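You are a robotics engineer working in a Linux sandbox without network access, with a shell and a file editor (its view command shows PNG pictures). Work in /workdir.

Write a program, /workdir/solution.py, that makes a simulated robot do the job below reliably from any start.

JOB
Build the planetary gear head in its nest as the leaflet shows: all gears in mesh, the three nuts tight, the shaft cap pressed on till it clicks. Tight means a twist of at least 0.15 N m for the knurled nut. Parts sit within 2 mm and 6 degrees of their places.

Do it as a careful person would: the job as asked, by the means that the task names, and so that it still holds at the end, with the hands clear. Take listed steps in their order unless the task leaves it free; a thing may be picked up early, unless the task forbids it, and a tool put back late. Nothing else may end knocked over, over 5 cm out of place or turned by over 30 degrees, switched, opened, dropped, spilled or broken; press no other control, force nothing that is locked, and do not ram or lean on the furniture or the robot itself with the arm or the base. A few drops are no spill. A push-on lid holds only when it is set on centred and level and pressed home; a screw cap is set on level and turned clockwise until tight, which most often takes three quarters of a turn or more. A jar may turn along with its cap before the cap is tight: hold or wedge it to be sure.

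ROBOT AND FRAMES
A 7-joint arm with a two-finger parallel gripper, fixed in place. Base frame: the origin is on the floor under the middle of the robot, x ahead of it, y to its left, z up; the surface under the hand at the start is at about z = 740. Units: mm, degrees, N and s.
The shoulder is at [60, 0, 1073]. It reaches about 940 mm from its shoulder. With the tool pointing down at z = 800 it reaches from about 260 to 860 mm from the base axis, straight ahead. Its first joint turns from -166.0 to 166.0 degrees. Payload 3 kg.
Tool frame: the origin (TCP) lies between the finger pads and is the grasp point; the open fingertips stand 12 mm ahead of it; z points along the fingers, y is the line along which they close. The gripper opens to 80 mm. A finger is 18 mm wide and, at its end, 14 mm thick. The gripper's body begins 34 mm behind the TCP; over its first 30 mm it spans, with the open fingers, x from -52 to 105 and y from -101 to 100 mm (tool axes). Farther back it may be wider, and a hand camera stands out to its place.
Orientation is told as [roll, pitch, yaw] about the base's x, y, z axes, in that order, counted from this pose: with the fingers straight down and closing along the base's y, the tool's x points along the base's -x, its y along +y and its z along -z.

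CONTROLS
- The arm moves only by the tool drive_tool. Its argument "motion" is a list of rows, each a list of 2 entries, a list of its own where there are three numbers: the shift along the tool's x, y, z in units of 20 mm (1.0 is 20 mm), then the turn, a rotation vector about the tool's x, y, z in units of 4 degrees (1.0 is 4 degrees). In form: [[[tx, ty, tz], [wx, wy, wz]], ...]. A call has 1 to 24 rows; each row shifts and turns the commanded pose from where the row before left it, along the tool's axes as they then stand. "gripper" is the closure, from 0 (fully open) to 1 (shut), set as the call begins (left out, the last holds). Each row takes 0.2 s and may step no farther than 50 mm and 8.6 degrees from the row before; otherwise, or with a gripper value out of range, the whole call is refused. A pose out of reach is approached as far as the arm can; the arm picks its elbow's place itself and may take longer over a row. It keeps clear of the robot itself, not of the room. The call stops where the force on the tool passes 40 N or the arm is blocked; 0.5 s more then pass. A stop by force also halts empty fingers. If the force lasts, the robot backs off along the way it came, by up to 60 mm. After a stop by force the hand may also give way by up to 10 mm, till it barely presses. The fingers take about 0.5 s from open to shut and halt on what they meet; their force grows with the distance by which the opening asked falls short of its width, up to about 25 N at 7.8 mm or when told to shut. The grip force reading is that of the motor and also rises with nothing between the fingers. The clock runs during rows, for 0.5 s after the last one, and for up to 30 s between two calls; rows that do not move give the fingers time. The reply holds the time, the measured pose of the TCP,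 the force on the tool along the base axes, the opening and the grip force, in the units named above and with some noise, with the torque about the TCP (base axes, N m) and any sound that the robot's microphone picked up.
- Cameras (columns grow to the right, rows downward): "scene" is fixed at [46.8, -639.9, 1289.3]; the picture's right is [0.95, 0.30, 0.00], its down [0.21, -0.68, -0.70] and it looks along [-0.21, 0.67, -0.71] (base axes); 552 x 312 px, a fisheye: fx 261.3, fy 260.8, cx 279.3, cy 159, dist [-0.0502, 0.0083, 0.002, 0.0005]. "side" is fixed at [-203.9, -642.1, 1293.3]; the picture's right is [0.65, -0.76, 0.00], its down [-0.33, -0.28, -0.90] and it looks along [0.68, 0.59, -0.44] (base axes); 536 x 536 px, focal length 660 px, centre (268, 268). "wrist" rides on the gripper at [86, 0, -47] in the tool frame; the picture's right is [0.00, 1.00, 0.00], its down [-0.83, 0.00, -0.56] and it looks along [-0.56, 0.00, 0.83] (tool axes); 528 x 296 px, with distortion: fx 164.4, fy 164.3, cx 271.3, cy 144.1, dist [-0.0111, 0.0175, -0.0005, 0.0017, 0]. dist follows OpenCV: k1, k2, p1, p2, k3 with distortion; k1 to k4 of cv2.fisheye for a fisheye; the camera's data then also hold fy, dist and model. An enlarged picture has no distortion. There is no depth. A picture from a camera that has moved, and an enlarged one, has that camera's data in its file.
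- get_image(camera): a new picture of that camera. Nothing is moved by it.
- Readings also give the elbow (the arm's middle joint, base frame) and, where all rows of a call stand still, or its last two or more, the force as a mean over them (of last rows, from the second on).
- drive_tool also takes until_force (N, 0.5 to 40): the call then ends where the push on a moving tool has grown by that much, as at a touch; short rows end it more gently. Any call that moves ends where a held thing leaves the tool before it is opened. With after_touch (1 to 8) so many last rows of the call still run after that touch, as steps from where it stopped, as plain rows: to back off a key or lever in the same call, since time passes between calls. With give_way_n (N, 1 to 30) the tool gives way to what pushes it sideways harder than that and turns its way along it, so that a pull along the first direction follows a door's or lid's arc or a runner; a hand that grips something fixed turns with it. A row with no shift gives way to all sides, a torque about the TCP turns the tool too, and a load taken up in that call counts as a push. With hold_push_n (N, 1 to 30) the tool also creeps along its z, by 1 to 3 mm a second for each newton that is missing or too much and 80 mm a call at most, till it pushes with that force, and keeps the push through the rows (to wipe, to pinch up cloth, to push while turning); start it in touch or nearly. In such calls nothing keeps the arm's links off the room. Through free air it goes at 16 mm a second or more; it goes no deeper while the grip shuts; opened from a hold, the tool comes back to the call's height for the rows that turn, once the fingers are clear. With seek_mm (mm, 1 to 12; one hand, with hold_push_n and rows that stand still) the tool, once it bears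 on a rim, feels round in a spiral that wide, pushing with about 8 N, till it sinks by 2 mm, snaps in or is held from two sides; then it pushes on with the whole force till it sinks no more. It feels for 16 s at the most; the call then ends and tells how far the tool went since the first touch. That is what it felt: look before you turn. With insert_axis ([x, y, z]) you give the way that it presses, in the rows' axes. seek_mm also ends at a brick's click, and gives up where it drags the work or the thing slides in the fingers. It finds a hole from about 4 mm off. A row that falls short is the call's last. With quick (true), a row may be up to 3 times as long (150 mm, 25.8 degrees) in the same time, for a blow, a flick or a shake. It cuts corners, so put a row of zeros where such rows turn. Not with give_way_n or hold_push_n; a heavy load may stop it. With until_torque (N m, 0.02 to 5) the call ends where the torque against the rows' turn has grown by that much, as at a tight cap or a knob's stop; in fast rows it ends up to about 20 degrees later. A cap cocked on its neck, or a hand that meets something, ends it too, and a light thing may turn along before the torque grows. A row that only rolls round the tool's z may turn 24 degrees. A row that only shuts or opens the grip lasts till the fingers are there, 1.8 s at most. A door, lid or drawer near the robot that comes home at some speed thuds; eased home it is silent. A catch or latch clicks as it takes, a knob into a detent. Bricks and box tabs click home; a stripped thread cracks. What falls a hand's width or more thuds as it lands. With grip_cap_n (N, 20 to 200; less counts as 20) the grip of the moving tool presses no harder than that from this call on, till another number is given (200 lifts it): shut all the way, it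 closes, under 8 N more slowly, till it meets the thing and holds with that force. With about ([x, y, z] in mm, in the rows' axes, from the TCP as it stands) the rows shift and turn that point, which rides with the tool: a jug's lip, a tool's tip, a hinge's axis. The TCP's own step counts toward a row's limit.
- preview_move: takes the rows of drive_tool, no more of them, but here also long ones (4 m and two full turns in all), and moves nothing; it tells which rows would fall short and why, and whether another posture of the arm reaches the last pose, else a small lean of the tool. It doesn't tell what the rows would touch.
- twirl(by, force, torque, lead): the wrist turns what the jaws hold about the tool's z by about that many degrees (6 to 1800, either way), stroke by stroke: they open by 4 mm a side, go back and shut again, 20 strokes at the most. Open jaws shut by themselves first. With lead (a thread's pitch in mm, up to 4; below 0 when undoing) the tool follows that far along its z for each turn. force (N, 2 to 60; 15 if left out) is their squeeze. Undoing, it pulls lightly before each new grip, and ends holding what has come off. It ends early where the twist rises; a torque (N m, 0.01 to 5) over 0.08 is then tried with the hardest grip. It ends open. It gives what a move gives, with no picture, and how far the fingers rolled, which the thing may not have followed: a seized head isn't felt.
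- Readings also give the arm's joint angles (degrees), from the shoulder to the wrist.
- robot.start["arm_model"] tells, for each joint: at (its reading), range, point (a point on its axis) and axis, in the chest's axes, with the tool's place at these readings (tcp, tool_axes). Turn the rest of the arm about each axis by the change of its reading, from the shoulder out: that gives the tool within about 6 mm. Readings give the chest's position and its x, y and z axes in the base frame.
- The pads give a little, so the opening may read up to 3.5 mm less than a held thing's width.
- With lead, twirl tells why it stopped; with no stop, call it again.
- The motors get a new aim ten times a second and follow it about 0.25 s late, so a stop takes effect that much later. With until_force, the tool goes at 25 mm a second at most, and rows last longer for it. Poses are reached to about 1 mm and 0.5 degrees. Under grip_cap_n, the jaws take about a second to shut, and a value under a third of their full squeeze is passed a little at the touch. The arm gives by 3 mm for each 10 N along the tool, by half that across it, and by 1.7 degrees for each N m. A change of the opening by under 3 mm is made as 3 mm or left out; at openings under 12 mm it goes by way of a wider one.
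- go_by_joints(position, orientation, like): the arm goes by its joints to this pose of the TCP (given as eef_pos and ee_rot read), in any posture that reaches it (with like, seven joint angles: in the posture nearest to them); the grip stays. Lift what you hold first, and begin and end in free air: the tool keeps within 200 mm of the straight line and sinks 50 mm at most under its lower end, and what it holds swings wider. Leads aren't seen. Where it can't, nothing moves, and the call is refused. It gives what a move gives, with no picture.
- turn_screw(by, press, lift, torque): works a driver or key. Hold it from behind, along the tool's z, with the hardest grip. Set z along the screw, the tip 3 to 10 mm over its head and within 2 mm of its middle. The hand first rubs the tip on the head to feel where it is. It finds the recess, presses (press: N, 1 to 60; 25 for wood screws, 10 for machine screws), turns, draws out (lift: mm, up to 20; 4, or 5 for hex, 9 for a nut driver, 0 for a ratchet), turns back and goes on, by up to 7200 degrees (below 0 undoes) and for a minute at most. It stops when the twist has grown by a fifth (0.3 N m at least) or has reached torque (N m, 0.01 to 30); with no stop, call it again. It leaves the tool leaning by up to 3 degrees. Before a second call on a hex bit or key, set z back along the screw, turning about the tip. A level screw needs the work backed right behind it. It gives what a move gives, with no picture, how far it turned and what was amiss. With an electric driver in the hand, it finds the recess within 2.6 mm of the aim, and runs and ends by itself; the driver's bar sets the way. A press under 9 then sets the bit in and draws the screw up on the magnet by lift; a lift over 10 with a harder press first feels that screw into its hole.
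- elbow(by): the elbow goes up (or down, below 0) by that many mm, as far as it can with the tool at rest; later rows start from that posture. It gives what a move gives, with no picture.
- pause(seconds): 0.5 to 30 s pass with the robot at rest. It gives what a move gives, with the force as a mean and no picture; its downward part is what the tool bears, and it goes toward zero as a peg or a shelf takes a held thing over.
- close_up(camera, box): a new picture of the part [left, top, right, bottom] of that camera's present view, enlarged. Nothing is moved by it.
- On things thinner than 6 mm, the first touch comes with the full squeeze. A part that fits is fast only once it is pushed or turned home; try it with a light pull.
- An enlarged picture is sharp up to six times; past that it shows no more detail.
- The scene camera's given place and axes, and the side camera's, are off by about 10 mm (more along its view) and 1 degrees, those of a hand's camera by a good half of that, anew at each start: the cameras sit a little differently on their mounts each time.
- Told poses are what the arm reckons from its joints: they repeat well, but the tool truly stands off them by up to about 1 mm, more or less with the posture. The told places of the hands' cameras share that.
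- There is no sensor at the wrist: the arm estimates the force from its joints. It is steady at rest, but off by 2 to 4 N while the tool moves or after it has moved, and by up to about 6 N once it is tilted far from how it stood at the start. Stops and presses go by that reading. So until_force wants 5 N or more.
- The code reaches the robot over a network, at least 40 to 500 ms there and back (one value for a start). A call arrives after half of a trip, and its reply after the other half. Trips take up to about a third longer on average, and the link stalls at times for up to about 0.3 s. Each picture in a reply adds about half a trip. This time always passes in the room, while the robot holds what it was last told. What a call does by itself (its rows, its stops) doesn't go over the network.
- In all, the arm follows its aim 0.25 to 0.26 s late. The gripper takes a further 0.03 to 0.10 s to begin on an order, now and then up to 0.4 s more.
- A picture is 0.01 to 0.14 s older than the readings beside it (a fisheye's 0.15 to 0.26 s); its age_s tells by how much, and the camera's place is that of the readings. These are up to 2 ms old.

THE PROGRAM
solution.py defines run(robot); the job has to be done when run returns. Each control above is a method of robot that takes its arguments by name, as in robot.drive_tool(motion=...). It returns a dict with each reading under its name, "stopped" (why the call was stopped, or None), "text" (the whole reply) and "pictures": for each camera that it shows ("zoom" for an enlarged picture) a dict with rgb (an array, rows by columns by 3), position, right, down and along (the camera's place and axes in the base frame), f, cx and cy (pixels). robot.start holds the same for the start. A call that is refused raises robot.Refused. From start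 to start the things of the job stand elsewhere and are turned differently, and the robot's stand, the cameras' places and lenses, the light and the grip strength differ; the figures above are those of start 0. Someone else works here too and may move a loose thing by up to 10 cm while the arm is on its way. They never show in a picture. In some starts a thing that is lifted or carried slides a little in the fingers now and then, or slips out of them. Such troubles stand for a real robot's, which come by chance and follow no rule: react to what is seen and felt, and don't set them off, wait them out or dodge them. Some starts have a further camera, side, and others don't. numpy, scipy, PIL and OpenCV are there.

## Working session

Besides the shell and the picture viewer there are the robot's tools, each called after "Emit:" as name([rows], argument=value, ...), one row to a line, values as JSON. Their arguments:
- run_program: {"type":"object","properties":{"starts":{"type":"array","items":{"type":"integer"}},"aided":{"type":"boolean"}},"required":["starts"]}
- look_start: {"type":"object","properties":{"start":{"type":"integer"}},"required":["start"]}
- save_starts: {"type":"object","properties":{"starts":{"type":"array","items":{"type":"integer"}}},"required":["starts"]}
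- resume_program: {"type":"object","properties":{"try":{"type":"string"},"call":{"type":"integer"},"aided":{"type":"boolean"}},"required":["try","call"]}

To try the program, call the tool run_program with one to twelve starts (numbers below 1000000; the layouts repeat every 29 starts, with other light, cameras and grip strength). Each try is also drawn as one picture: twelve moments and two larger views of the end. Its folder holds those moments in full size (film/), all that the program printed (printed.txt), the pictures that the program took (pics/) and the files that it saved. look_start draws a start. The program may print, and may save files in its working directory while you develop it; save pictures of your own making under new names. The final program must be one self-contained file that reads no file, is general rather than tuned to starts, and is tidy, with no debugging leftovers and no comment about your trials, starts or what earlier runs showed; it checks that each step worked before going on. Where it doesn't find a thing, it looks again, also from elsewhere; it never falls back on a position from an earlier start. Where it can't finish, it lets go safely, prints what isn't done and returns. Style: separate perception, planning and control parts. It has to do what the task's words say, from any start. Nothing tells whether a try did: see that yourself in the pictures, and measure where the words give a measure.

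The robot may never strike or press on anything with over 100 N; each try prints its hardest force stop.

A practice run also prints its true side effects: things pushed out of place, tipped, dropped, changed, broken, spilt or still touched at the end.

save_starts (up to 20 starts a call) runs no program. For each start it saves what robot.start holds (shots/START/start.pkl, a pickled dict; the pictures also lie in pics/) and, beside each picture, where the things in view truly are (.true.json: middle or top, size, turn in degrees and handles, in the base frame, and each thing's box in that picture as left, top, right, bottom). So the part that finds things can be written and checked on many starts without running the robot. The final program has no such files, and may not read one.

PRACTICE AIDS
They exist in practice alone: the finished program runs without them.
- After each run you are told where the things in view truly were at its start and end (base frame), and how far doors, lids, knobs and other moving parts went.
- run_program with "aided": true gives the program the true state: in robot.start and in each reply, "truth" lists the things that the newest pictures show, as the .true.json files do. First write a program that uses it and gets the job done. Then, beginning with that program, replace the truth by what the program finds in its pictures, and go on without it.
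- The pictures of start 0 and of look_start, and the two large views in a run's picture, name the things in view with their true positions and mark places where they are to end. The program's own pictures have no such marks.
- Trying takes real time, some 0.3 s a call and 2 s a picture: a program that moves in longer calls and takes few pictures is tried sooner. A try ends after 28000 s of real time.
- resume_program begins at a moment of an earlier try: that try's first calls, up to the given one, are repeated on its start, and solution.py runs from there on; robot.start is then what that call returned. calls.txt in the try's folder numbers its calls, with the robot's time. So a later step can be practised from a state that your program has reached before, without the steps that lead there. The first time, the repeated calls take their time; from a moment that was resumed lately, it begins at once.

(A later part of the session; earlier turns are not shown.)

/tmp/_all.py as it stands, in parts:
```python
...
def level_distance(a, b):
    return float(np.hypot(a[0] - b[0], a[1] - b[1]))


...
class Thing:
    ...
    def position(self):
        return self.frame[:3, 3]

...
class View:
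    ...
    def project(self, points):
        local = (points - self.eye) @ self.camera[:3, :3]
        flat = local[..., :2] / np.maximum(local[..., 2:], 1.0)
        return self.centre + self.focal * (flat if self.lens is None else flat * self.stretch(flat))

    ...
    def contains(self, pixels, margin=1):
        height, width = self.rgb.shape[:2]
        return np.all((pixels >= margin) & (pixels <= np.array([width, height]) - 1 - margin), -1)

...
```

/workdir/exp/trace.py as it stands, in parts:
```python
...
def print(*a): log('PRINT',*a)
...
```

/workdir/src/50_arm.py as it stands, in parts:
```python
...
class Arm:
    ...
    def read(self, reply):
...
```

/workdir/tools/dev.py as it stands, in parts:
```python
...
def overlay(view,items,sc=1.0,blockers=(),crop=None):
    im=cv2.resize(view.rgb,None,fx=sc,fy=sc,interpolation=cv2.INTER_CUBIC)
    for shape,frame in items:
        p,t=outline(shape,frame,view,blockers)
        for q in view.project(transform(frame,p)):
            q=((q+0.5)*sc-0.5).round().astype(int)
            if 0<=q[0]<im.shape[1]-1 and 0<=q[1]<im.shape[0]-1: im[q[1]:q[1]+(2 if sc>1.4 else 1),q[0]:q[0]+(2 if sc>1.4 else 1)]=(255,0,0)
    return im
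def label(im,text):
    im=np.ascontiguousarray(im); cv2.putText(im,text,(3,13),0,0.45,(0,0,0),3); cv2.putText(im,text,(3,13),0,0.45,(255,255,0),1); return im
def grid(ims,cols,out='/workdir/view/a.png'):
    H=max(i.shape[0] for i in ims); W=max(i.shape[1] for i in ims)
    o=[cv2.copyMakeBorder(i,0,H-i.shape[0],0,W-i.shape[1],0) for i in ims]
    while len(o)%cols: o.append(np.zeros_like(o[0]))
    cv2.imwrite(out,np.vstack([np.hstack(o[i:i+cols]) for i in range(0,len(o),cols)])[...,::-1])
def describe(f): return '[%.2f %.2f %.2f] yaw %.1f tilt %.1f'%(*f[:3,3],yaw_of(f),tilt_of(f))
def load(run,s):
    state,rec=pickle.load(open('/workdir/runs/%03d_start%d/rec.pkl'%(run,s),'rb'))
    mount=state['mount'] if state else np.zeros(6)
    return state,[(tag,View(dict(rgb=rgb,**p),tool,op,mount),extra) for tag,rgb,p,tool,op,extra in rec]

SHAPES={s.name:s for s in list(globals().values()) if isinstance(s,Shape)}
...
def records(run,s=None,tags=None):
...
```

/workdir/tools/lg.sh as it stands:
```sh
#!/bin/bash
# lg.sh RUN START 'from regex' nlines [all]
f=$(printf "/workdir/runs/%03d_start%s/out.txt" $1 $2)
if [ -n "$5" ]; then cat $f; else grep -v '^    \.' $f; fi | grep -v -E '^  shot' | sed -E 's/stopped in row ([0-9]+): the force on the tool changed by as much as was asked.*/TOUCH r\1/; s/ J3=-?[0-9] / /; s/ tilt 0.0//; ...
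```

```bash
cd /workdir; cat src/10_shapes.py; cat src/27_identify.py
```

```text
# ======================================================================================
# The shapes of the parts (each in its own frame: z along its axis, zero at its foot)
# ======================================================================================

STUD_CIRCLE, STUD_TOP, STUD_PITCH = 44.5, 72.5, 1.0
UPPER_HUB_TOP = 76.0
PIN_CIRCLE = 20.25
NEST_TOP, NEST_RADIUS = 34.0, 56.0
PLATE_TOP, PLATE_HALF = 6.0, 67.0
PLANET_TEETH, SUN_TEETH, RING_TEETH = 15, 12, 42
PALE = ("matt", "shiny")


@dataclass(eq=False)
class Shape:
    name: str
    colours: tuple
    rims: list                                  # circular edges: x, y, z, radius
    solids: list                                # tubes: x, y, bottom, top, bore radius, radius
    shafts: list = field(default_factory=list)  # cylinders seen in outline: x, y, bottom, top, radius
    period: int = 0                             # it looks the same after this turn; 0 if round
    rests: tuple = (0,)                         # the tilts at which it comes to rest on a table
    reversible: bool = False                    # either of its faces may be the upper one

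    @property
    def keyed(self):
        """Whether its outline tells how it is turned."""
        return self.period >= 120

    @property
    def radius(self):
        return max(np.hypot(s[0], s[1]) + s[5] for s in self.solids)

    @property
    def height(self):
        return max(s[3] for s in self.solids)

    def lowest(self, axes):
        """The height of the lowest point over the shape's origin, when it is turned so."""
        return min(axes[2] @ (x, y, z) - radius * np.hypot(*axes[2, :2])
                   for x, y, bottom, top, _, radius in self.solids for z in (bottom, top))

    @cached_property
    def weight_heights(self):
        """For each whole degree of tilt, how high its centre of mass is when it touches a table."""
        volumes = [(radius ** 2 - bore ** 2) * (top - bottom) for _, _, bottom, top, bore, radius in self.solids]
        centre = np.average([(solid[2] + solid[3]) / 2 for solid in self.solids], weights=volumes)
        return [centre * np.cos(np.radians(tilt)) - self.lowest(tilted(tilt)) for tilt in range(181)]

    def falls_to(self, tilt):
        """The rest that it finds when it is let go on a table at that tilt."""
        tilt, heights = int(np.clip(round(tilt), 0, 180)), self.weight_heights
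        while (lower := min((tilt, max(tilt - 1, 0), min(tilt + 1, 180)), key=heights.__getitem__)) != tilt:
            tilt = lower
        return min(self.rests, key=lambda rest: abs(rest - tilt))


def tilted(tilt):
    """The axes of a shape that is tilted towards x; lying, it has one of its three lugs or pins on top."""
    return rotation([0, tilt, 0]) @ rotation([0, 0, 180 if 0 < tilt < 180 else 0])


def both_faces(height, *rims):
    """Rims of the upper face, given by depth and radius, and their like on the lower face."""
    return [(z, radius) for depth, radius in rims for z in (height - depth, depth)]


def centred(*rows):
    return [(0.0, 0.0, *row) for row in rows]


def around(circle, *rows, count=3, phase=0.0):
    """The rows repeated at even steps round a circle."""
    places = circle * direction(phase + np.arange(count) * 360 / count)
    return [(x, y, *row) for x, y, _ in places for row in rows]


def nest_shape():
    pins = [dict(phase=side * 13.8) for side in (-1, 1)]
    return Shape(
        "nest", ("blue",),
        rims=(around(83.44, (6.9, 4.0), count=4, phase=45) + centred((33.0, 56.0), (32.6, 6.3))
              + [rim for pin in pins for rim in around(45.77, (39.4, 3.0), **pin)]),
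        solids=(centred((PLATE_TOP, NEST_TOP, 6.3, NEST_RADIUS), (0, PLATE_TOP, 0, PLATE_HALF))
                + around(60, (0, PLATE_TOP, 0, 26), count=4, phase=45)
                + around(81, (0, PLATE_TOP, 0, 12), count=4, phase=45)
                + [solid for pin in pins for solid in around(45.77, (34, 39.4, 0, 3), **pin)]),
        period=360)


def flange_shape(name, colours, studs):
    lug_rims = [(7.7, 7.5)] + ([(STUD_TOP, 1.5)] if studs else [(8.0, 4.3), (7.0, 3.1)])
    return Shape(
        name, colours,
        rims=(centred((7.7, 38), (0.5, 38), (18, 19.5), (18, 17.2), (17, 16.2), (11, 16.2))
              + around(STUD_CIRCLE, *lug_rims)),
        solids=(centred((0, 8, 7.5, 38), (8, 17.6, 16.2, 20))
                + around(STUD_CIRCLE, (0, 8, 0 if studs else 3.1, 7.5))
                + (around(STUD_CIRCLE, (8, STUD_TOP, 0, 3)) if studs else [])),
        shafts=around(STUD_CIRCLE, (12, 68, 2.9)) if studs else [],
        period=120, rests=(0, 101) if studs else (0, 180))


def ring_shape(name, colours, height):
    return Shape(
        name, colours,
        rims=(centred(*both_faces(height, (0.3, 38), (0, 33.4)))
              + around(STUD_CIRCLE, *both_faces(height, (0.3, 7.5), (0, 4.3), (1, 3.1)))),
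        solids=(centred((0, height, 33.4, 38), (2, height - 2, 31, 34))
                + around(STUD_CIRCLE, (0, height, 3.1, 7.5))),
        shafts=centred((1, height - 1, 38)) + around(STUD_CIRCLE, (1, height - 1, 7.5)),
        period=120, rests=(0, 90), reversible=True)


def carrier_shape(name, colours, plate, foot_radius, shaft, rests):
    return Shape(
        name, colours,
        rims=(centred((plate, 27.4), (plate - 0.6, 28), (plate - 5.2, 28))
              + around(PIN_CIRCLE, (plate + 11.6, 1.8), (plate + 10.4, 3), (plate, 3))),
        solids=(centred((plate - 5.5, plate - 0.6, 0, 28), (plate - 0.6, plate, 0, 27.4), (0, plate - 5, 0, foot_radius))
                + around(PIN_CIRCLE, (plate, plate + 10.4, 0, 3), (plate, plate + 11.6, 0, 1.8))),
        shafts=around(PIN_CIRCLE, (plate + 1, plate + 10, 3)) + (centred((1, plate - 6, 6)) if shaft else []),
        period=120, rests=rests)


def planet_shape(name, colours):
    return Shape(
        name, colours,
        rims=centred(*both_faces(12, (0, 9.35), (0, 3.9), (0.8, 3.05))),
        solids=centred((0.8, 11.2, 3.05, 9.35), (0, 12, 3.9, 9.35), (2, 10, 9, 11.5)),
        period=360 // PLANET_TEETH, rests=(0, 90), reversible=True)


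NEST = nest_shape()
OUTPUT_FLANGE = flange_shape("output flange", PALE, studs=True)
INPUT_FLANGE = flange_shape("input flange", ("blue",), studs=False)
TALL_RING = ring_shape("tall ring gear", ("black",), 31.0)
SHORT_RING = ring_shape("short ring gear", PALE, 19.0)
OUTPUT_CARRIER = carrier_shape("output carrier", PALE, 52.3, 6.0, shaft=True, rests=(0, 65, 180))
STAGE_CARRIER = carrier_shape("stage carrier", ("golden",), 17.6, 10.5, shaft=False, rests=(0, 36))
STEEL_PLANET = planet_shape("steel planet gear", ("shiny",))
NYLON_PLANET = planet_shape("nylon planet gear", ("matt",))
BEARING = Shape("bearing", ("partly blue",),
                rims=centred(*both_faces(9.8, (0.1, 13.05), (0.1, 8.25), (0.6, 16), (0.6, 6))),
                solids=centred((0.6, 9.2, 6, 16), (0, 9.8, 7, 15)),
                shafts=centred((1, 9, 16)),
                rests=(0, 90), reversible=True)
PINION = Shape("input pinion", ("black", *PALE),
               rims=centred((47.2, 4.55), (46, 5.8), (12, 5.8)),
               solids=centred((0, 11, 0, 10.5), (11, 46, 0, 5.8), (46, 47.2, 0, 4.55)),
               shafts=centred((13, 45, 5.8)),
               rests=(0, 97))
NUT = Shape("knurled nut", ("golden",),
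            rims=centred((16, 9.25), (15.8, 3.1), (6.2, 9.6), (0.2, 6.5), (0.2, 3.1)),
            solids=centred((0, 6, 3, 6.5), (6, 15, 3, 10), (15, 16, 3.1, 9.25)),
            shafts=centred((7.5, 14.5, 9.9), (0.5, 5.5, 6.5)),
            rests=(0, 60, 90, 180))
CAP = Shape("shaft cap", ("golden",),
            rims=centred((13.7, 7.26), (12.45, 8.54), (0, 8.54), (0, 6.3)),
            solids=centred((0, 11, 6, 8.54), (11, 12.45, 0, 8.54), (12.45, 13.7, 0, 7.26)),
            shafts=centred((1, 11.5, 8.54)),
            rests=(0, 90, 180))
HOLDER = Shape("holder", PALE,
               rims=centred((52.2, 14.5), (52.2, 7.4), (51.1, 6.3)) + around(25, (6.2, 4), count=2),
               solids=(centred((0, 52.2, 6.3, 14.5)) + around(13, (0, 6, 0, 18.5), count=2)
                       + around(27.3, (0, 6, 0, 7.5), count=2, phase=26) + around(27.3, (0, 6, 0, 7.5), count=2, phase=-26)),
               shafts=centred((8, 51, 14.5)),
               period=180)
PINS = Shape("carrier's pins", PALE,
             rims=around(PIN_CIRCLE, (11.6, 1.8), (10.4, 3), (0, 3)),
             solids=around(PIN_CIRCLE, (0, 10.4, 0, 3), (10.4, 11.6, 0, 1.8)),
             shafts=around(PIN_CIRCLE, (1, 10, 3)),
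             period=120)


@dataclass(eq=False)
class Thing:
    shape: Shape
    frame: np.ndarray

    @property
    def position(self):
        return self.frame[:3, 3]

    @property
    def middle(self):
        return transform(self.frame, self.shape.height / 2 * UP)

    @property
    def floor(self):
        """The height of its lowest point."""
        return self.position[2] + self.shape.lowest(self.frame[:3, :3])

    @property
    def top(self):
        """The height of its highest point."""
        return self.position[2] - self.shape.lowest(-self.frame[:3, :3])

    def reversed(self):
        return Thing(self.shape, self.frame @ pose(self.shape.height * UP, rotation([180, 0, 0])))

    def hull(self, margin=0.0):
        """Points round its foot and its top."""
        ring = (self.shape.radius + margin) * direction(np.arange(0, 360, 30))
        return transform(self.frame, np.concatenate([ring, ring + self.shape.height * UP]))

    def circles(self):
        """For each of its solids, points round the solid's two ends."""
        ring = direction(np.arange(0, 360, 15))
        return [transform(self.frame, [[x, y, z] + radius * ring for z in (bottom, top)])
                for x, y, bottom, top, _, radius in self.shape.solids]


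LEAST_LIKENESS, LEAST_AGREEMENT, PLAIN_AGREEMENT = 0.24, 0.25, 0.55


def resting_pose(shape, tilt, yaw, point):
    """The shape at rest on a level surface, with its middle over the point."""
    axes = rotation([0, 0, yaw]) @ tilted(tilt)
    return pose(point - axes[:, 2] * shape.height / 2 * [1, 1, 0] - shape.lowest(axes) * UP, axes)


def resting_poses(shape, tilt, point):
    """The ways in which the shape rests at that tilt that look different."""
    if 0 < tilt < 180:
        yaws = range(0, 180 if shape.reversible else 360, 15 if shape.radius < 30 else 10)
    else:
        yaws = range(0, shape.period, 8) if shape.keyed else [0]
    return [resting_pose(shape, tilt, yaw, point) for yaw in yaws]


def best_cover(shape, frames, view, evidence):
    """Shifts each pose to where its outline covers the most of the evidence.
    Gives (pixels covered, pose) for each, best first."""
    shrink = min(1.0, 12 / (shape.radius + shape.height / 2) / view.scale_at(frames[0][:3, 3]))
    small = cv2.resize(evidence, None, fx=shrink, fy=shrink, interpolation=cv2.INTER_AREA)
    results = []
    for frame in frames:
        thing = Thing(shape, frame)
        corner = view.project(thing.middle) * shrink - 24
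        stamp = paint(np.zeros((49, 49), np.uint8), thing, lambda points: view.project(points) * shrink - corner)
        sums = cv2.filter2D(small, -1, stamp.astype(np.float32), borderType=cv2.BORDER_CONSTANT)
        pixel = (np.array(np.unravel_index(sums.argmax(), sums.shape)[::-1]) + 0.5) / shrink - 0.5
        results.append((sums.max() / shrink ** 2, shifted(frame, view.ground(pixel, thing.middle[2]) - thing.middle)))
    return sorted(results, key=lambda result: -result[0])


def spins_of(shape, frame):
    """The pose, turned about the shape's own axis to all angles that look different."""
    return [frame @ upright([0, 0, 0], spin) for spin in (range(0, shape.period, 5) if shape.keyed else [0])]


def lies_tilted(frame):
    return 10 < tilt_of(frame) < 170


def fit_resting(shape, guesses, view, reach, blockers=()):
    """The resting pose near one of the guesses that lies best on the view's edges."""
    found = search(shape, guesses, view, shift_grid(reach, min(0.8, reach / 6)), min(0.5, reach / 8), blockers)
    if not found:
        return None
    frame, spin = found[0][1], 3 * shape.keyed
    if not lies_tilted(frame):
        return refine(shape, frame, [view], [2, 2, 0, 0, 0, spin], blockers=blockers)
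    frame = refine(shape, frame, [view], [2, 2, 0, 0, 0, 8], blockers=blockers, reaches=(2, 1.5, 1, 0.7))
    return refine(shape, frame, [view], [1, 1, 1, 2, 2, spin], frame[:3, :3], blockers)


def colour_of(thing, view, mat, strange, hidden, bare):
    """The name of a thing's colour. Shiny parts mirror the mat in their flanks; matt ones do not."""
    within = silhouette(view, [thing]) & ~hidden
    around_it = silhouette(view, [thing], 14.0) & ~silhouette(view, [thing], 4.0) & bare
    if (within & (strange > 0.5)).sum() < 20:
        return None
    tints = view.tints - (np.median(view.tints[around_it], 0) if around_it.any() else mat)
    reds, blues, greens = tints[within & (strange > 0.5)].T
    if np.mean(blues - reds > 0.1) > 0.15:
        return "blue" if np.mean(blues - reds > 0.1) > 0.75 else "partly blue"
    if np.median(blues) < -0.1:
        return "golden"
    if np.median(greens) < -0.3:
        return "black"
    low, high = np.percentile(tints[within][:, 0], [15, 75])
    slant = np.degrees(np.arccos(unit(view.eye - thing.middle)[2]))
    return "matt" if low > (0.55 + 0.0035 * slant) * high else "shiny"


def hue_mask(shape, view, mat):
    """The pixels whose hue the shape can have."""
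    red, blue, _ = np.moveaxis(view.tints - mat, 2, 0)
    golden, bluish = blue < -0.12, blue - red > 0.1
    return {"golden": golden, "blue": bluish, "partly blue": ~golden}.get(shape.colours[0], ~golden & ~bluish)


def likeness(thing, view, own, hidden):
    """How well a thing's edges and outline match the picture, from 0 to 1; `own` holds the pixels that may be its."""
    within = silhouette(view, [thing]) & ~hidden
    labels, _ = ndimage.label(own & silhouette(view, [thing], 12.0))
    blob = own & np.isin(labels, np.unique(labels[within & own]))
    shared = (within & blob).sum()
    overlap = shared / max(shared + (blob & ~within).sum() + 0.35 * (within & ~blob).sum(), 1)
    return agreement(thing.shape, thing.frame, [view]) * overlap * min(1.0, 1.3 * view.shows(thing.hull()).mean())


def on_supports(shape, frames, view, nest):
    """Poses that were taken to rest on the table, slid along the line of sight to each level that is there to
    rest on: the table, the nest's plate or its disc. Gives a list of poses for each."""
    middle = Thing(shape, frames[0]).middle
    levels = [frames]
    for height in (PLATE_TOP, NEST_TOP):
        shift = (view.eye - middle) * height / (view.eye - middle)[2]
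        x, y, _ = transform(inverse(nest), middle + shift)
        if np.hypot(x, y) < NEST_RADIUS if height == NEST_TOP else max(abs(x), abs(y)) < PLATE_HALF + 3:
            levels.append([shifted(frame, shift) for frame in frames])
    return levels


def identify(view, mat, bench, patch):
    """The part that is in view about the patch, a set of points on the table, and not yet known; or None."""
    strange, hidden = unexplained(view, mat, bench, bench.fixed + bench.loose)
    bare = (strange < 0.2) & ~hidden & ~nest_pixels(view, mat, bench.nest)
    near = np.zeros(hidden.shape, np.uint8)
    cv2.fillConvexPoly(near, cv2.convexHull(np.round(view.project(patch)).astype(np.int32)), 1)
    near = cv2.distanceTransform(1 - near, cv2.DIST_L2, 3) < 25 * view.scale_at(patch.mean(0))
    options = []
    for shape in dict.fromkeys(bench.wanted + [HOLDER]):
        own = (strange > 0.5) & hue_mask(shape, view, mat) & ~hidden
        evidence = np.where(own, near, -0.35 * ~hidden).astype(np.float32)
        for tilt in shape.rests:
            covers = best_cover(shape, resting_poses(shape, tilt, patch.mean(0)), view, evidence)
            frames = [frame for _, frame in covers[:3 if 0 < tilt < 180 else 1]]
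            prior = 1 if tilt == 0 else 0.72 if shape.radius < 20 else 0.85
            options.append((covers[0][0], shape, frames, own, prior))
    enough = max(30, 0.35 * max(option[0] for option in options))
    best, best_score = None, LEAST_LIKENESS
    for _, shape, frames, own, prior in [option for option in options if option[0] > enough]:
        for guesses in on_supports(shape, frames, view, bench.nest):
            frame = fit_resting(shape, [spun for guess in guesses for spun in spins_of(shape, guess)], view, 7.0)
            score = 0 if frame is None else prior * likeness(Thing(shape, frame), view, own, hidden)
            if score > best_score and colour_of(Thing(shape, frame), view, mat, strange, hidden, bare) in shape.colours:
                best, best_score = Thing(shape, frame), score
    return best


def tooth_phase(view, frame):
    """By how much a planet gear's nearest tooth is turned from the x axis of that frame."""
    angles = np.arange(0, 360, 0.5)
    points = transform(frame, 10 * direction(angles) + 11.8 * UP)
    light = view.sample(view.tone, view.project(points)[None])[0][:, [0, 2]].sum(1)
    light -= ndimage.uniform_filter1d(light, len(angles) // PLANET_TEETH, mode="wrap")
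    wave = (light * np.exp(1j * np.radians(angles * PLANET_TEETH)))[view.shows(points)].sum()
    return float(np.degrees(np.angle(wave)) / PLANET_TEETH)


def measure(thing, views, blockers):
    """The thing's pose from close views, and how well it agrees with the worst of those that show it."""
    shape, frame = thing.shape, thing.frame
    views = [view for view in views if len(outline(shape, frame, view, blockers)[0]) > 30]
    if not views:
        return frame, 0.0
    frame = search(shape, [frame], views[-1], shift_grid(3, 0.4), 0.3, blockers)[0][1]
    if lies_tilted(frame):
        freedom, axes = [2, 2, 2, 3, 3, 3 * shape.keyed], frame[:3, :3]
    else:
        freedom, axes = [2, 2, 1.5, 0, 0, 2 * shape.keyed], np.eye(3)
    frame = refine(shape, frame, views, freedom, axes, blockers, reaches=(2, 1.2, 0.7, 0.4, 0.3))
    return frame, min(agreement(shape, frame, [view], blockers) for view in views)


def measure_either_way_up(thing, views, blockers):
    """As `measure`, but also tries the thing upside down, as it looks much the same from straight above."""
    frame, score = measure(thing, views, blockers)
    if 180 in thing.shape.rests and not lies_tilted(frame) and score < PLAIN_AGREEMENT:
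        other, other_score = measure(Thing(thing.shape, frame).reversed(), views, blockers)
        if other_score > score + 0.08:
            return other, other_score
    return frame, score


def fit_gripped(thing, pinch, view, blockers):
    """The pose of a thing that the fingers have just shut on, at that height of it, and drawn to their middle."""
    pinched = transform(inverse(view.tool) @ thing.frame, pinch * UP)
    frame = shifted(thing.frame, -pinched[1] * view.tool[:3, 1])
    freedom = [1.5, 1.5, 0, 0, 0, 3 * (thing.shape.keyed or lies_tilted(frame))]
    return refine(thing.shape, frame, [view], freedom, blockers=blockers, reaches=(1.8, 1.2, 0.7, 0.4, 0.3))


def fit_held(shape, frame, view):
    """The pose of a part in the hand, which may have slid down or swung round the pads since it had this one."""
    axes, pads = view.tool[:3, :3], pose(view.tool[:3, 3] + 7 * view.tool[:3, 2], view.tool[:3, :3])
    still = refine(shape, frame, [view], [0.25, 0.5, 0.25, 0.3, 0.5, 1.0 * shape.keyed], axes)
    swings = [pads @ pose(axes=rotation([0, angle, 0])) @ inverse(pads) @ frame for angle in range(-12, 13, 2)]
    slid = search(shape, swings, view, np.arange(-10, 2.1, 0.3)[:, None] * UP, 0.3)[0][1]
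    slid = refine(shape, slid, [view], [0.4, 0.5, 1.5, 0.5, 3, 1.5 * shape.keyed], axes)
    scores = [agreement(shape, option, [view]) for option in (still, slid)]
    return (slid, scores[1]) if scores[1] > scores[0] + 0.06 else (still, scores[0])


def fit_pins(pins, planets, view, blockers):
    """The pose of a carrier's pins, which may have turned; the first so many carry planet gears."""
    shape = PINS
    for x, y, _ in PIN_CIRCLE * direction(120 * np.arange(planets)):
        shape = replace(shape, rims=shape.rims + [(x, y, *rim[2:]) for rim in STEEL_PLANET.rims],
                        solids=shape.solids + [(x, y, *solid[2:]) for solid in STEEL_PLANET.solids])
    guesses = [pins @ upright([0, 0, 0], turn) for turn in np.arange(-24, 24.1, 1.5)]
    frame = search(shape, guesses, view, shift_grid(0.6, 0.6), 0.4, blockers)[0][1]
    frame = refine(shape, shifted(frame, pins[:3, 3] - frame[:3, 3]), [view], [0.2, 0.2, 0.3, 0, 0, 2], blockers=blockers)
    return upright([*frame[:2, 3], pins[2, 3]], yaw_of(frame))


def fit_seated(shape, seat, view, highest, blockers):
    """The pose of a part that is on its seat or stuck up to so far above it."""
    turns = range(-20, 21, 2) if shape in (OUTPUT_CARRIER, STAGE_CARRIER) else [0]
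    guesses = [seat @ upright([0, 0, 0], turn) for turn in turns]
    fits = []
    for heights in (np.arange(-1.5, 1.6, 0.3), np.arange(2, highest, 0.3)):
        for _, frame in search(shape, guesses, view, heights[:, None] * UP, 0.3, blockers)[:1]:
            frame = refine(shape, frame, [view], [0.4, 0.4, 1.5, 1, 1, 2 * shape.keyed], blockers=blockers)
            fits.append((agreement(shape, frame, [view], blockers), frame))
    score, frame = max(fits, key=lambda fit: fit[0], default=(0.0, seat))
    return frame, score
```

```bash
cd /workdir; cat tools/sh.py tools/dev.py; bash tools/lg.sh 38 95 '==== STEP output carrier' 40 all | grep -n -E 'shot|identify'; grep -n -A30 '==== STEP output carrier' runs/038_start95/out.txt | grep shot | head; python3 - <<'E'
import json
for t in json.load(open('/workdir/shots/8/pics/000_scene.true.json')) if True else []: print(t)
E
```

```text
import sys,cv2,numpy as np,os
ims=[]; cols=3
for a in sys.argv[1:]:
    if a.startswith('c'): cols=int(a[1:]); continue
    run,s,ids=a.split(':')
    for p in ids.split(','):
        x=p.split('-')
        for i in range(int(x[0]),int(x[-1])+1):
            f='/workdir/runs/%03d_start%s/s%03d.jpg'%(int(run),s,i)
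            if os.path.exists(f): ims.append(cv2.imread(f))
H=max(i.shape[0] for i in ims); W=max(i.shape[1] for i in ims)
o=[cv2.copyMakeBorder(i,0,H-i.shape[0],0,W-i.shape[1],0) for i in ims]
while len(o)%cols: o.append(np.zeros_like(o[0]))
cv2.imwrite('/workdir/view/a.png',np.vstack([np.hstack(o[i:i+cols]) for i in range(0,len(o),cols)])); print(len(ims))
import glob, json, pickle, os, sys, time
src=''.join(open(f).read() for f in sorted(glob.glob('/workdir/src/*.py')))
open('/tmp/_all.py','w').write(src)
exec(compile(src,'/tmp/_all.py','exec'))
np.set_printoptions(precision=2,suppress=True,linewidth=170)
def old_view(e,mount=np.zeros(6)):
    return View(e[1],pose(e[2],e[3]),e[5] if len(e)>5 else 80,mount)
def overlay(view,items,sc=1.0,blockers=(),crop=None):
    im=cv2.resize(view.rgb,None,fx=sc,fy=sc,interpolation=cv2.INTER_CUBIC)
    for shape,frame in items:
        p,t=outline(shape,frame,view,blockers)
        for q in view.project(transform(frame,p)):
            q=((q+0.5)*sc-0.5).round().astype(int)
            if 0<=q[0]<im.shape[1]-1 and 0<=q[1]<im.shape[0]-1: im[q[1]:q[1]+(2 if sc>1.4 else 1),q[0]:q[0]+(2 if sc>1.4 else 1)]=(255,0,0)
    return im
def label(im,text):
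    im=np.ascontiguousarray(im); cv2.putText(im,text,(3,13),0,0.45,(0,0,0),3); cv2.putText(im,text,(3,13),0,0.45,(255,255,0),1); return im
def grid(ims,cols,out='/workdir/view/a.png'):
    H=max(i.shape[0] for i in ims); W=max(i.shape[1] for i in ims)
    o=[cv2.copyMakeBorder(i,0,H-i.shape[0],0,W-i.shape[1],0) for i in ims]
    while len(o)%cols: o.append(np.zeros_like(o[0]))
    cv2.imwrite(out,np.vstack([np.hstack(o[i:i+cols]) for i in range(0,len(o),cols)])[...,::-1])
def describe(f): return '[%.2f %.2f %.2f] yaw %.1f tilt %.1f'%(*f[:3,3],yaw_of(f),tilt_of(f))
def load(run,s):
    state,rec=pickle.load(open('/workdir/runs/%03d_start%d/rec.pkl'%(run,s),'rb'))
    mount=state['mount'] if state else np.zeros(6)
    return state,[(tag,View(dict(rgb=rgb,**p),tool,op,mount),extra) for tag,rgb,p,tool,op,extra in rec]

SHAPES={s.name:s for s in list(globals().values()) if isinstance(s,Shape)}
class Rec: pass
def records(run,s=None,tags=None):
    d=glob.glob('/workdir/runs/%03d_start%s'%(run,'*' if s is None else s))[0]
    with open(d+'/rec.pkl','rb') as f:
        while True:
            try: tag,shot,views,extra,b=pickle.load(f)
            except EOFError: return
            if tags and tag not in tags: continue
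            r=Rec(); r.tag,r.shot,r.extra,r.mat,r.dir=tag,shot,extra,b['mat'],d
            r.views=[View(dict(rgb=cv2.imdecode(np.frombuffer(v[0],np.uint8),1),**v[1]),v[2],v[3],v[4]) for v in views]; r.mount=views[0][4]
            T=lambda L:[Thing(SHAPES[n],f) for n,f in L]
            blocks=[]
            for n,o in b['blocks']:
                k=Block.__new__(Block); k.normals,k.offsets=n,o; blocks.append(k)
            r.bench=Bench(b['table'],b['nest'],blocks,T(b['fixed']),T(b['loose']),[SHAPES[n] for n in b['wanted']])
            yield r
def cropped(view,items,pts,sc=3,blockers=()):
    im=overlay(view,items,sc,blockers); q=view.project(pts)*sc
    lo=np.maximum(q.min(0),0).astype(int); hi=q.max(0).astype(int)
    return im[lo[1]:hi[1],lo[0]:hi[0]]
6:  identify look_closely [353.67 540.39] -> None
11:  identify scan [359.14 537.13] -> None
23:  identify scan [373.32 545.95] -> None
34:  identify scan [345.58 535.26] -> input pinion [319.05 567.84 752.17] yaw -46.4 tilt 96.9
197-  shot 17 id look_closely
202-  shot 18 scan
204-  shot 19 id scan
208-  shot 20 scan
214-  shot 21 scan
218-  shot 22 scan
220-  shot 23 id scan
time_s
things
```

```bash
cd /workdir; python3 tools/sh.py 38:95:17-23 c3
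```

```text
7
```

View /workdir/view/a.png

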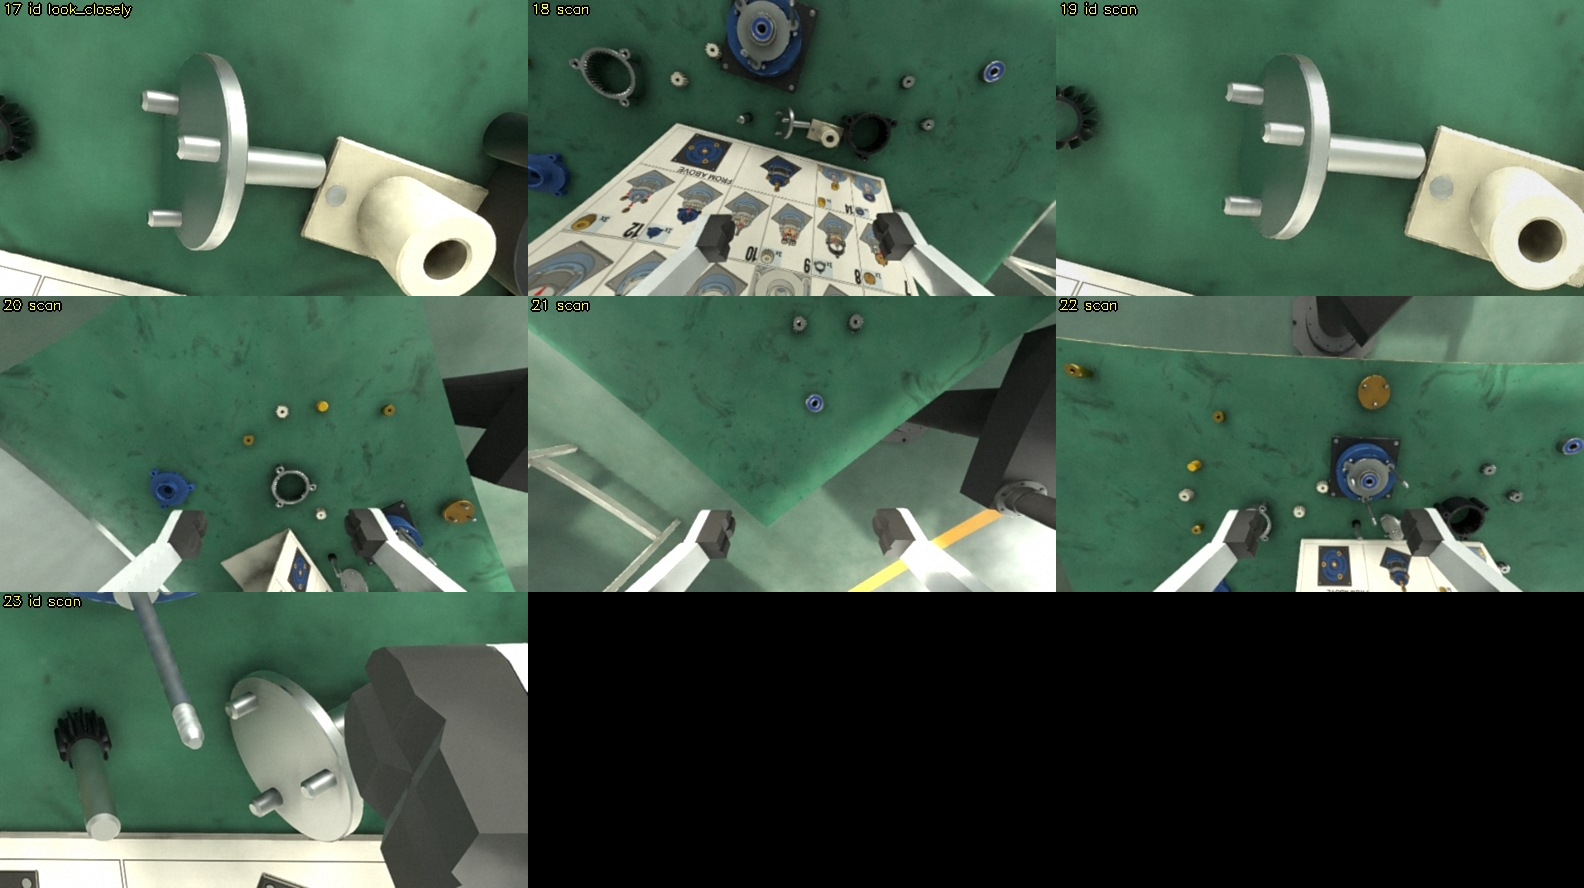

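```bash
cd /workdir; grep -n -E 'identify|patches|====|vanished|leaflet|shot' runs/038_start99/out.txt | cut -c1-150 | awk '/==== STEP steel planet gear\/2/{f=1} NR<70||f' | head -150
```

```text
8:  leaflet ('[278.48 41.00 0.00] yaw -0.2 tilt 0.0', np.float64(221.0))
23:  leaflet ('[275.33 42.00 0.00] yaw -0.5 tilt 0.0', np.float64(220.0))
28:  patches 8
29:  shot 1 scan
30:  identify scan [413.45 298.55] -> output flange [421.91 298.88 740.00] yaw 9.6 tilt 0.0
31:  identify scan [576.67 147.19] -> holder [580.39 146.51 740.00] yaw -129.4 tilt 0.0
32:  identify scan [566.24 148.59] -> nylon planet gear [547.37 148.20 740.00] yaw -0.0 tilt 0.0
33:  identify scan [546.   -78.51] -> stage carrier [545.06 -68.97 740.00] yaw 144.9 tilt 0.0
34:  identify scan [527.53 319.22] -> bearing [528.28 313.55 740.00] yaw 0.0 tilt 0.0
35:  identify scan [653.37  -4.71] -> bearing [652.88 -3.30 740.00] yaw 0.0 tilt 0.0
36:  identify scan [332.44 -64.49] -> nylon planet gear [338.44 -60.43 740.00] yaw -0.0 tilt 0.0
37:  identify scan [633.87 269.98] -> steel planet gear [631.89 265.04 740.00] yaw -0.0 tilt 0.0
38:  identify scan [469.99 -95.4 ] -> knurled nut [473.34 -85.84 740.00] yaw -0.0 tilt 0.0
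41:  patches 9
42:  shot 2 scan
43:  identify scan [ 342.54 -294.18] -> input flange [349.77 -292.80 740.00] yaw 10.2 tilt 0.0
44:  identify scan [ 620.88 -198.9 ] -> short ring gear [620.71 -208.49 740.00] yaw 24.4 tilt 0.0
45:  identify scan [ 468.83 -392.36] -> nylon planet gear [473.09 -392.26 740.00] yaw -0.0 tilt 0.0
46:  identify scan [ 492.68 -475.35] -> nylon planet gear [497.05 -473.06 740.00] yaw -0.0 tilt 0.0
47:  identify scan [ 798.66 -414.77] -> knurled nut [792.00 -413.66 740.00] yaw 0.0 tilt 0.0
48:  identify scan [ 370.94 -509.96] -> knurled nut [383.57 -503.70 740.00] yaw -0.0 tilt 0.0
49:  identify scan [ 586.86 -297.15] -> shaft cap [588.47 -300.19 740.00] yaw -0.0 tilt 0.0
50:  identify scan [ 819.24 -232.43] -> input pinion [792.64 -255.05 740.00] yaw 0.0 tilt 0.0
55:  patches 3
56:  shot 3 scan
57:  identify scan [750.27 346.9 ] -> tall ring gear [732.81 360.09 740.00] yaw 14.4 tilt 0.0
58:  identify scan [477.4 522.7] -> output carrier [488.39 510.99 740.00] yaw 32.9 tilt 0.0
59:  identify scan [391.94 411.06] -> steel planet gear [397.86 412.14 740.00] yaw -0.0 tilt 0.0
63:  patches 0
64:  shot 4 scan
67:  patches 0
68:  shot 5 scan
73:  patches 0
74:  shot 6 scan
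78:  patches 2
79:  shot 7 scan
80:  identify scan [593.85 118.79] -> holder [579.31 145.74 740.00] yaw -89.9 tilt 0.0
85:  patches 0
86:  shot 8 scan
91:  patches 0
92:  shot 9 scan
95:  patches 0
96:  shot 10 scan
99:  patches 0
100:  shot 11 scan
104:  patches 0
105:  shot 12 scan
111:  patches 0
112:  shot 13 scan
115:  patches 0
116:  shot 14 scan
119:  patches 0
120:  shot 15 scan
123:  patches 0
124:  shot 16 scan
128:  patches 0
129:  shot 17 scan
132:  patches 0
133:  shot 18 scan
137:  patches 0
138:  shot 19 scan
141:  patches 0
142:  shot 20 scan
145:  patches 0
146:  shot 21 scan
151:  patches 0
152:  shot 22 scan
155:  patches 0
156:  shot 23 scan
490:==== STEP steel planet gear/2 call 360 real 940
494:  patches 0
495:  shot 64 scan
498:  patches 0
499:  shot 65 scan
504:  patches 0
505:  shot 66 scan
508:  patches 0
509:  shot 67 scan
514:  patches 0
515:  shot 68 scan
520:  patches 0
521:  shot 69 scan
524:  patches 0
525:  shot 70 scan
529:  patches 0
530:  shot 71 scan
534:  patches 0
535:  shot 72 scan
539:  patches 0
540:  shot 73 scan
544:  patches 0
545:  shot 74 scan
548:  patches 0
549:  shot 75 scan
552:  patches 0
553:  shot 76 scan
556:  patches 0
557:  shot 77 scan
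560:  patches 0
561:  shot 78 scan
565:  patches 0
566:  shot 79 scan
571:  patches 0
572:  shot 80 scan
576:  patches 0
577:  shot 81 scan
581:  patches 0
582:  shot 82 scan
585:  patches 0
586:  shot 83 scan
589:  patches 0
590:  shot 84 scan
594:  patches 0
595:  shot 85 scan
599:  patches 0
600:  shot 86 scan
605:  patches 0
606:  shot 87 scan
611:  patches 0
612:  shot 88 scan
616:  patches 0
617:  shot 89 scan
620:  patches 0
621:  shot 90 scan
626:  patches 0
627:  shot 91 scan
631:  patches 0
632:  shot 92 scan
635:  patches 0
636:  shot 93 scan
639:  patches 0
640:  shot 94 scan
643:  patches 0
644:  shot 95 scan
647:  patches 0
648:  shot 96 scan
651:  patches 0
652:  shot 97 scan
655:  patches 0
656:  shot 98 scan
659:  patches 0
660:  shot 99 scan
664:  patches 0
665:  shot 100 scan
670:  patches 0
671:  shot 101 scan
674:  patches 0
675:  shot 102 scan
680:  patches 0
681:  shot 103 scan
```

```bash
cd /workdir; bash tools/lg.sh 38 102 '==== STEP knurled nut/1' 60; python3 - <<'E'
import json
for s in (12,15):
  d=json.load(open('/workdir/shots/%d/pics/000_scene.true.json'%s))
  print(s,[(t['name'],[round(x) for x in (t.get('middle') or t.get('top'))]) for t in d['things']])
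E
```

```text
==== STEP knurled nut/1 call 561 real 1849
  plan (None, False) None
> look_closely knurled nut [802.02 459.63 740.20] yaw 0.0 31.78
  identify look_closely [801.74 459.37] -> knurled nut [801.62 459.92 740.20] yaw -0.0
  plan (None, False) None
> drag knurled nut [801.62 459.92 740.20] yaw -0.0
! drag the hand cannot get at the knurled nut
PRINT Trying again, as the hand cannot get at the knurled nut.
> recover knurled nut/1 the hand cannot get at the knurled nut
  plan (None, False) None
> look_closely knurled nut [801.62 459.92 740.20] yaw -0.0 31.81
  identify look_closely [804.36 465.3 ] -> knurled nut [801.59 459.92 740.20] yaw -0.0
  plan (None, False) None
> drag knurled nut [801.59 459.92 740.20] yaw -0.0
! drag the hand cannot get at the knurled nut
PRINT Trying again, as the hand cannot get at the knurled nut.
> recover knurled nut/1 the hand cannot get at the knurled nut
  plan (None, False) None
> look_closely knurled nut [801.59 459.92 740.20] yaw -0.0 31.81
  identify look_closely [805.47 462.42] -> knurled nut [801.36 459.81 740.20] yaw -0.0
  plan (None, False) None
> drag knurled nut [801.36 459.81 740.20] yaw -0.0
! drag the hand cannot get at the knurled nut
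PRINT Trying again, as the hand cannot get at the knurled nut.
> recover knurled nut/1 the hand cannot get at the knurled nut
  plan (None, False) None
> look_closely knurled nut [801.36 459.81 740.20] yaw -0.0 31.81
  identify look_closely [801.29 459.69] -> knurled nut [801.80 459.52 740.20] yaw -0.0
  plan (None, False) None
> drag knurled nut [801.80 459.52 740.20] yaw -0.0
! drag the hand cannot get at the knurled nut
PRINT Trying again, as the hand cannot get at the knurled nut.
> recover knurled nut/1 the hand cannot get at the knurled nut
  plan (None, False) None
> look_closely knurled nut [801.80 459.52 740.20] yaw -0.0 31.78
! look_closely there is no pose from which the camera could see that place
PRINT Trying again, as there is no pose from which the camera could see that place.
PRINT Stopped: the knurled nut did not go in. Not built in: knurled nut, knurled nut, bearing, shaft cap.
END real 1898 cpu 139Traceback (most recent call last):
  File "<stdin>", line 4, in <module>
TypeError: 'NoneType' object is not iterable
```

```bash
cd /workdir; cat > /tmp/a.py <<'E'
exec(open('/workdir/tools/dev.py').read())
ims=[]
for r in records(38,99,['identify']):
    if level_distance(r.extra[0].mean(0),[570,147])<45 and len(ims)<3:
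        res=r.extra[1]; ims.append(label(overlay(r.views[0],[(SHAPES[res[0]],res[1])] if res else []),str(res and res[0])))
last=None
for r in records(38,102,['identify']):
    last=r
ims.append(overlay(last.views[0],[]))
b=last.bench; print(describe(b.nest),[(t.shape.name,t.position.round()) for t in b.loose],b.blocks[1].normals,b.blocks[1].offsets)
n=0
for r in records(38,102,['scan']):
    p=r.views[0].project(np.array([[802,460,740.]]))
    if r.views[0].contains(p).all() and n<2:
        im=r.views[0].rgb.copy(); cv2.circle(im,tuple(p[0].astype(int)),12,(255,0,0),1); ims.append(im); n+=1
grid(ims,3)
E
python3 /tmp/a.py; grep -n leaflet runs/038_start102/out.txt
```

```text
[396.51 466.83 740.20] yaw 45.0 tilt 0.0 [('bearing', array([107., 675., 740.])), ('shaft cap', array([647., 402., 740.])), ('knurled nut', array([746., 186., 740.]))] [[-0.7  -0.58  0.42]
 [ 0.    0.    1.  ]
 [ 0.77  0.64  0.  ]
 [-0.64  0.77  0.  ]
 [ 0.64 -0.77  0.  ]] [-431.24 1025.   1050.89  323.89  114.11]
6:  leaflet ('[209.71 -15.94 0.00] yaw -5.1 tilt 0.0', np.float64(214.0))
24:  leaflet ('[216.68 -22.90 0.00] yaw -5.4 tilt 0.0', np.float64(219.0))
```

View /workdir/view/a.png

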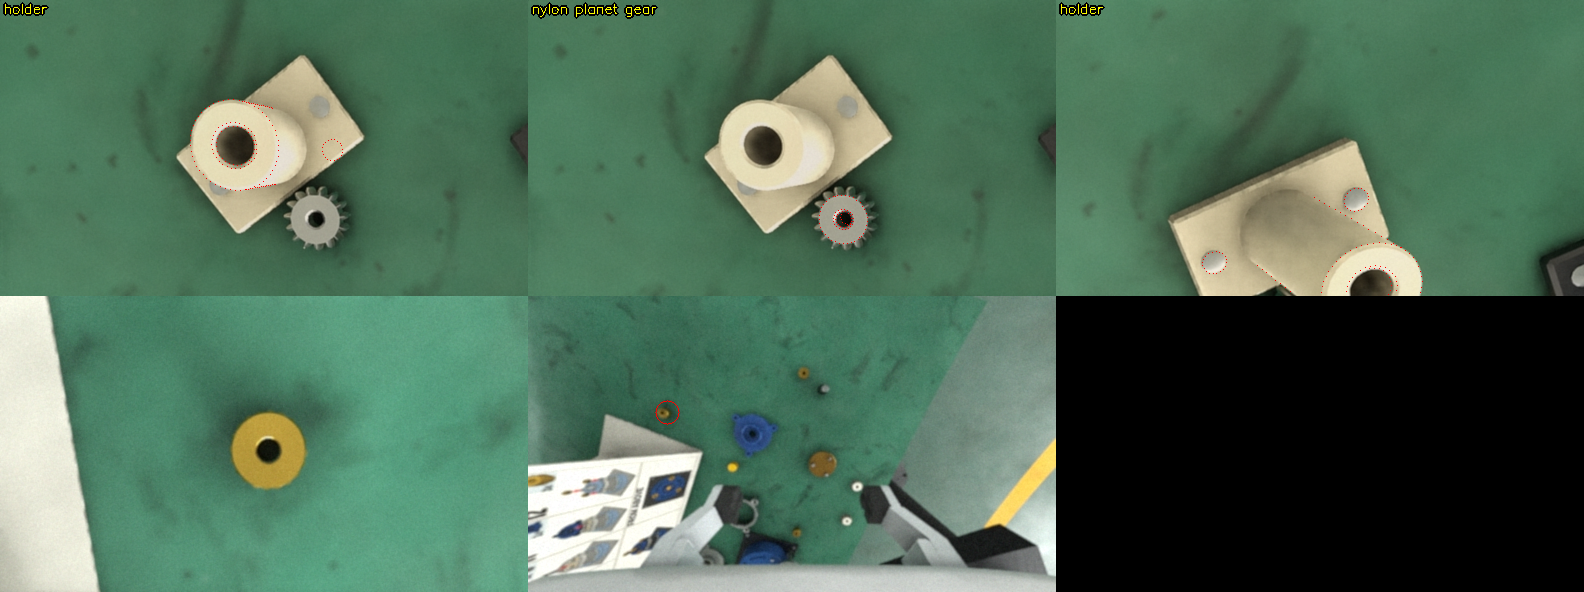

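```bash
cd /workdir; ls shots/15/pics shots/15; python3 - <<'E'
import json,glob
import numpy as np
d=json.load(open('/workdir/shots/15/pics/000_scene.true.json')); print(d['things'][0])
for s in range(29):
  seen={}
  for f in glob.glob('/workdir/shots/%d/pics/*.true.json'%s):
    for t in json.load(open(f))['things']:
      p=next((t[k] for k in t if isinstance(t[k],list) and len(t[k])==3 and k in('middle','top','middle_mm','top_mm','position')),None)
      if p: seen[(t['name'],round(p[0]),round(p[1]))]=p
  far=[(k,round(float(np.hypot(p[0]-60,p[1])))) for k,p in seen.items() if np.hypot(p[0]-60,p[1])>800 and p[2]<830]
  print(s,len(seen),far)
E
cat tools/benches.py | head -30; cat tools/allgrips.py
```

```text
shots/15:
pics
start.pkl

shots/15/pics:
000_scene.json
000_scene.png
000_scene.true.json
000_side.json
000_side.png
000_side.true.json
000_wrist.json
000_wrist.png
000_wrist.true.json
{'name': 'output flange', 'centre': [452.0, 588.0, 776.0], 'size': [90.0, 92.0, 72.0], 'yaw': -145.0, 'tilt': 0, 'foot_top_z': [740.0, 813.0], 'box': [285, 102, 304, 123]}
0 0 []
1 0 []
2 0 []
3 0 []
4 0 []
5 0 []
6 0 []
7 0 []
8 0 []
9 0 []
10 0 []
11 0 []
12 0 []
13 0 []
14 0 []
15 0 []
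16 0 []
17 0 []
18 0 []
19 0 []
20 0 []
21 0 []
22 0 []
23 0 []
24 0 []
25 0 []
26 0 []
27 0 []
28 0 []
exec(open('/workdir/tools/dev.py').read())
best={}
for d in sorted(glob.glob('/workdir/runs/0*_start*')):
    run,s=int(d.split('/')[-1][:3]),int(d.split('start')[-1])
    if not os.path.exists(d+'/rec.pkl'): continue
    last=None
    try:
        with open(d+'/rec.pkl','rb') as f:
            while True:
                try: tag,shot,views,extra,b=pickle.load(f)
                except EOFError: break
                if len(b['wanted'])<19: break
                if tag in('cal','scan','identify') and (last is None or len(b['loose'])>len(last['loose'])): last=b
    except Exception as e: continue
    if last and (s%29 not in best or len(last['loose'])>=len(best[s%29][1]['loose'])): best[s%29]=((run,s),last)
pickle.dump(best,open('/workdir/tools/benches.pkl','wb'))
print({k:(v[0],len(v[1]['loose'])) for k,v in sorted(best.items())})
exec(open('/workdir/tools/dev.py').read())
class H(Handler):
    def __init__(s,b): s.bench=b
best=pickle.load(open('/workdir/tools/benches.pkl','rb'))
def bench_of(b):
    T=lambda L:[Thing(SHAPES[n],f) for n,f in L]
    blocks=[]
    for n,o in b['blocks']:
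        k=Block.__new__(Block); k.normals,k.offsets=n,o; blocks.append(k)
    return Bench(b['table'],b['nest'],blocks,T(b['fixed']),T(b['loose']),[SHAPES[n] for n in b['wanted']])
def simulate(b,out):
    h=H(b); pins=None
    def take(t,seats):
        g,ready=h.plan_grip(t,seats)
        try: look_pose(t.hull(),heading_of(g.tool_for(t)) if g else azimuth_of(t.middle),max(150,t.top-b.table+120),b)
        except Trouble: out.append('NOLOOK '+t.shape.name)
        if not g:
            o,tool,sh=plan_drag(t,b); t.frame=shifted(t.frame,sh); out.append('DRAG %s'%t.shape.name); return False
        tool=g.tool_for(t); L=load_of(t,tool); b.loose.remove(t)
        if ready: return L
        sd=plan_set_down(L,tool,b); st=L.at(sd); rest=L.shape.falls_to(tilt_of(st.frame))
        yaw=bearing_of(st.frame[:3,2]) if 0<rest<180 else yaw_of(st.frame)
        b.loose.append(Thing(L.shape,resting_pose(L.shape,rest,yaw,np.array([*st.middle[:2],b.table]))))
        out.append('move %s(%d,lean %d->%d)'%(t.shape.name,tilt_of(t.frame),g.lean,rest)); return False
    for step in STEPS:
        for _ in range(6):
            w=[t for t in b.loose if overhangs_nest(t,b)]
            if w: take(w[0],[])
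        seats=seats_of(step,b.base,pins)
        for _ in range(7):
            c=[t for t in b.loose if t.shape is step.shape]
            if not c: out.append('(no %s)'%step.shape.name); L=None; break
            L=take(min(c,key=lambda t:(tilt_of(t.frame)>10,level_distance(t.middle,b.nest[:3,3]))),seats)
            if L: break
        else: out.append('NEVER '+step.shape.name)
        seat=best_seat(L,seats,b.obstacles())[1] if L else seats[0]
        if step.shape in (OUTPUT_CARRIER,STAGE_CARRIER): pins=upright(transform(seat,HOLDS[step.shape].top*UP),yaw_of(seat))
        b.fixed.append(Thing(step.shape,seat)); b.wanted.remove(step.shape)
if __name__=='__main__':
  for k,(src_,d) in sorted(best.items()):
    out=[]
    try: simulate(bench_of(d),out)
    except Trouble as e: out.append('TROUBLE %s'%e)
    print(k,'; '.join(out),flush=True)
```

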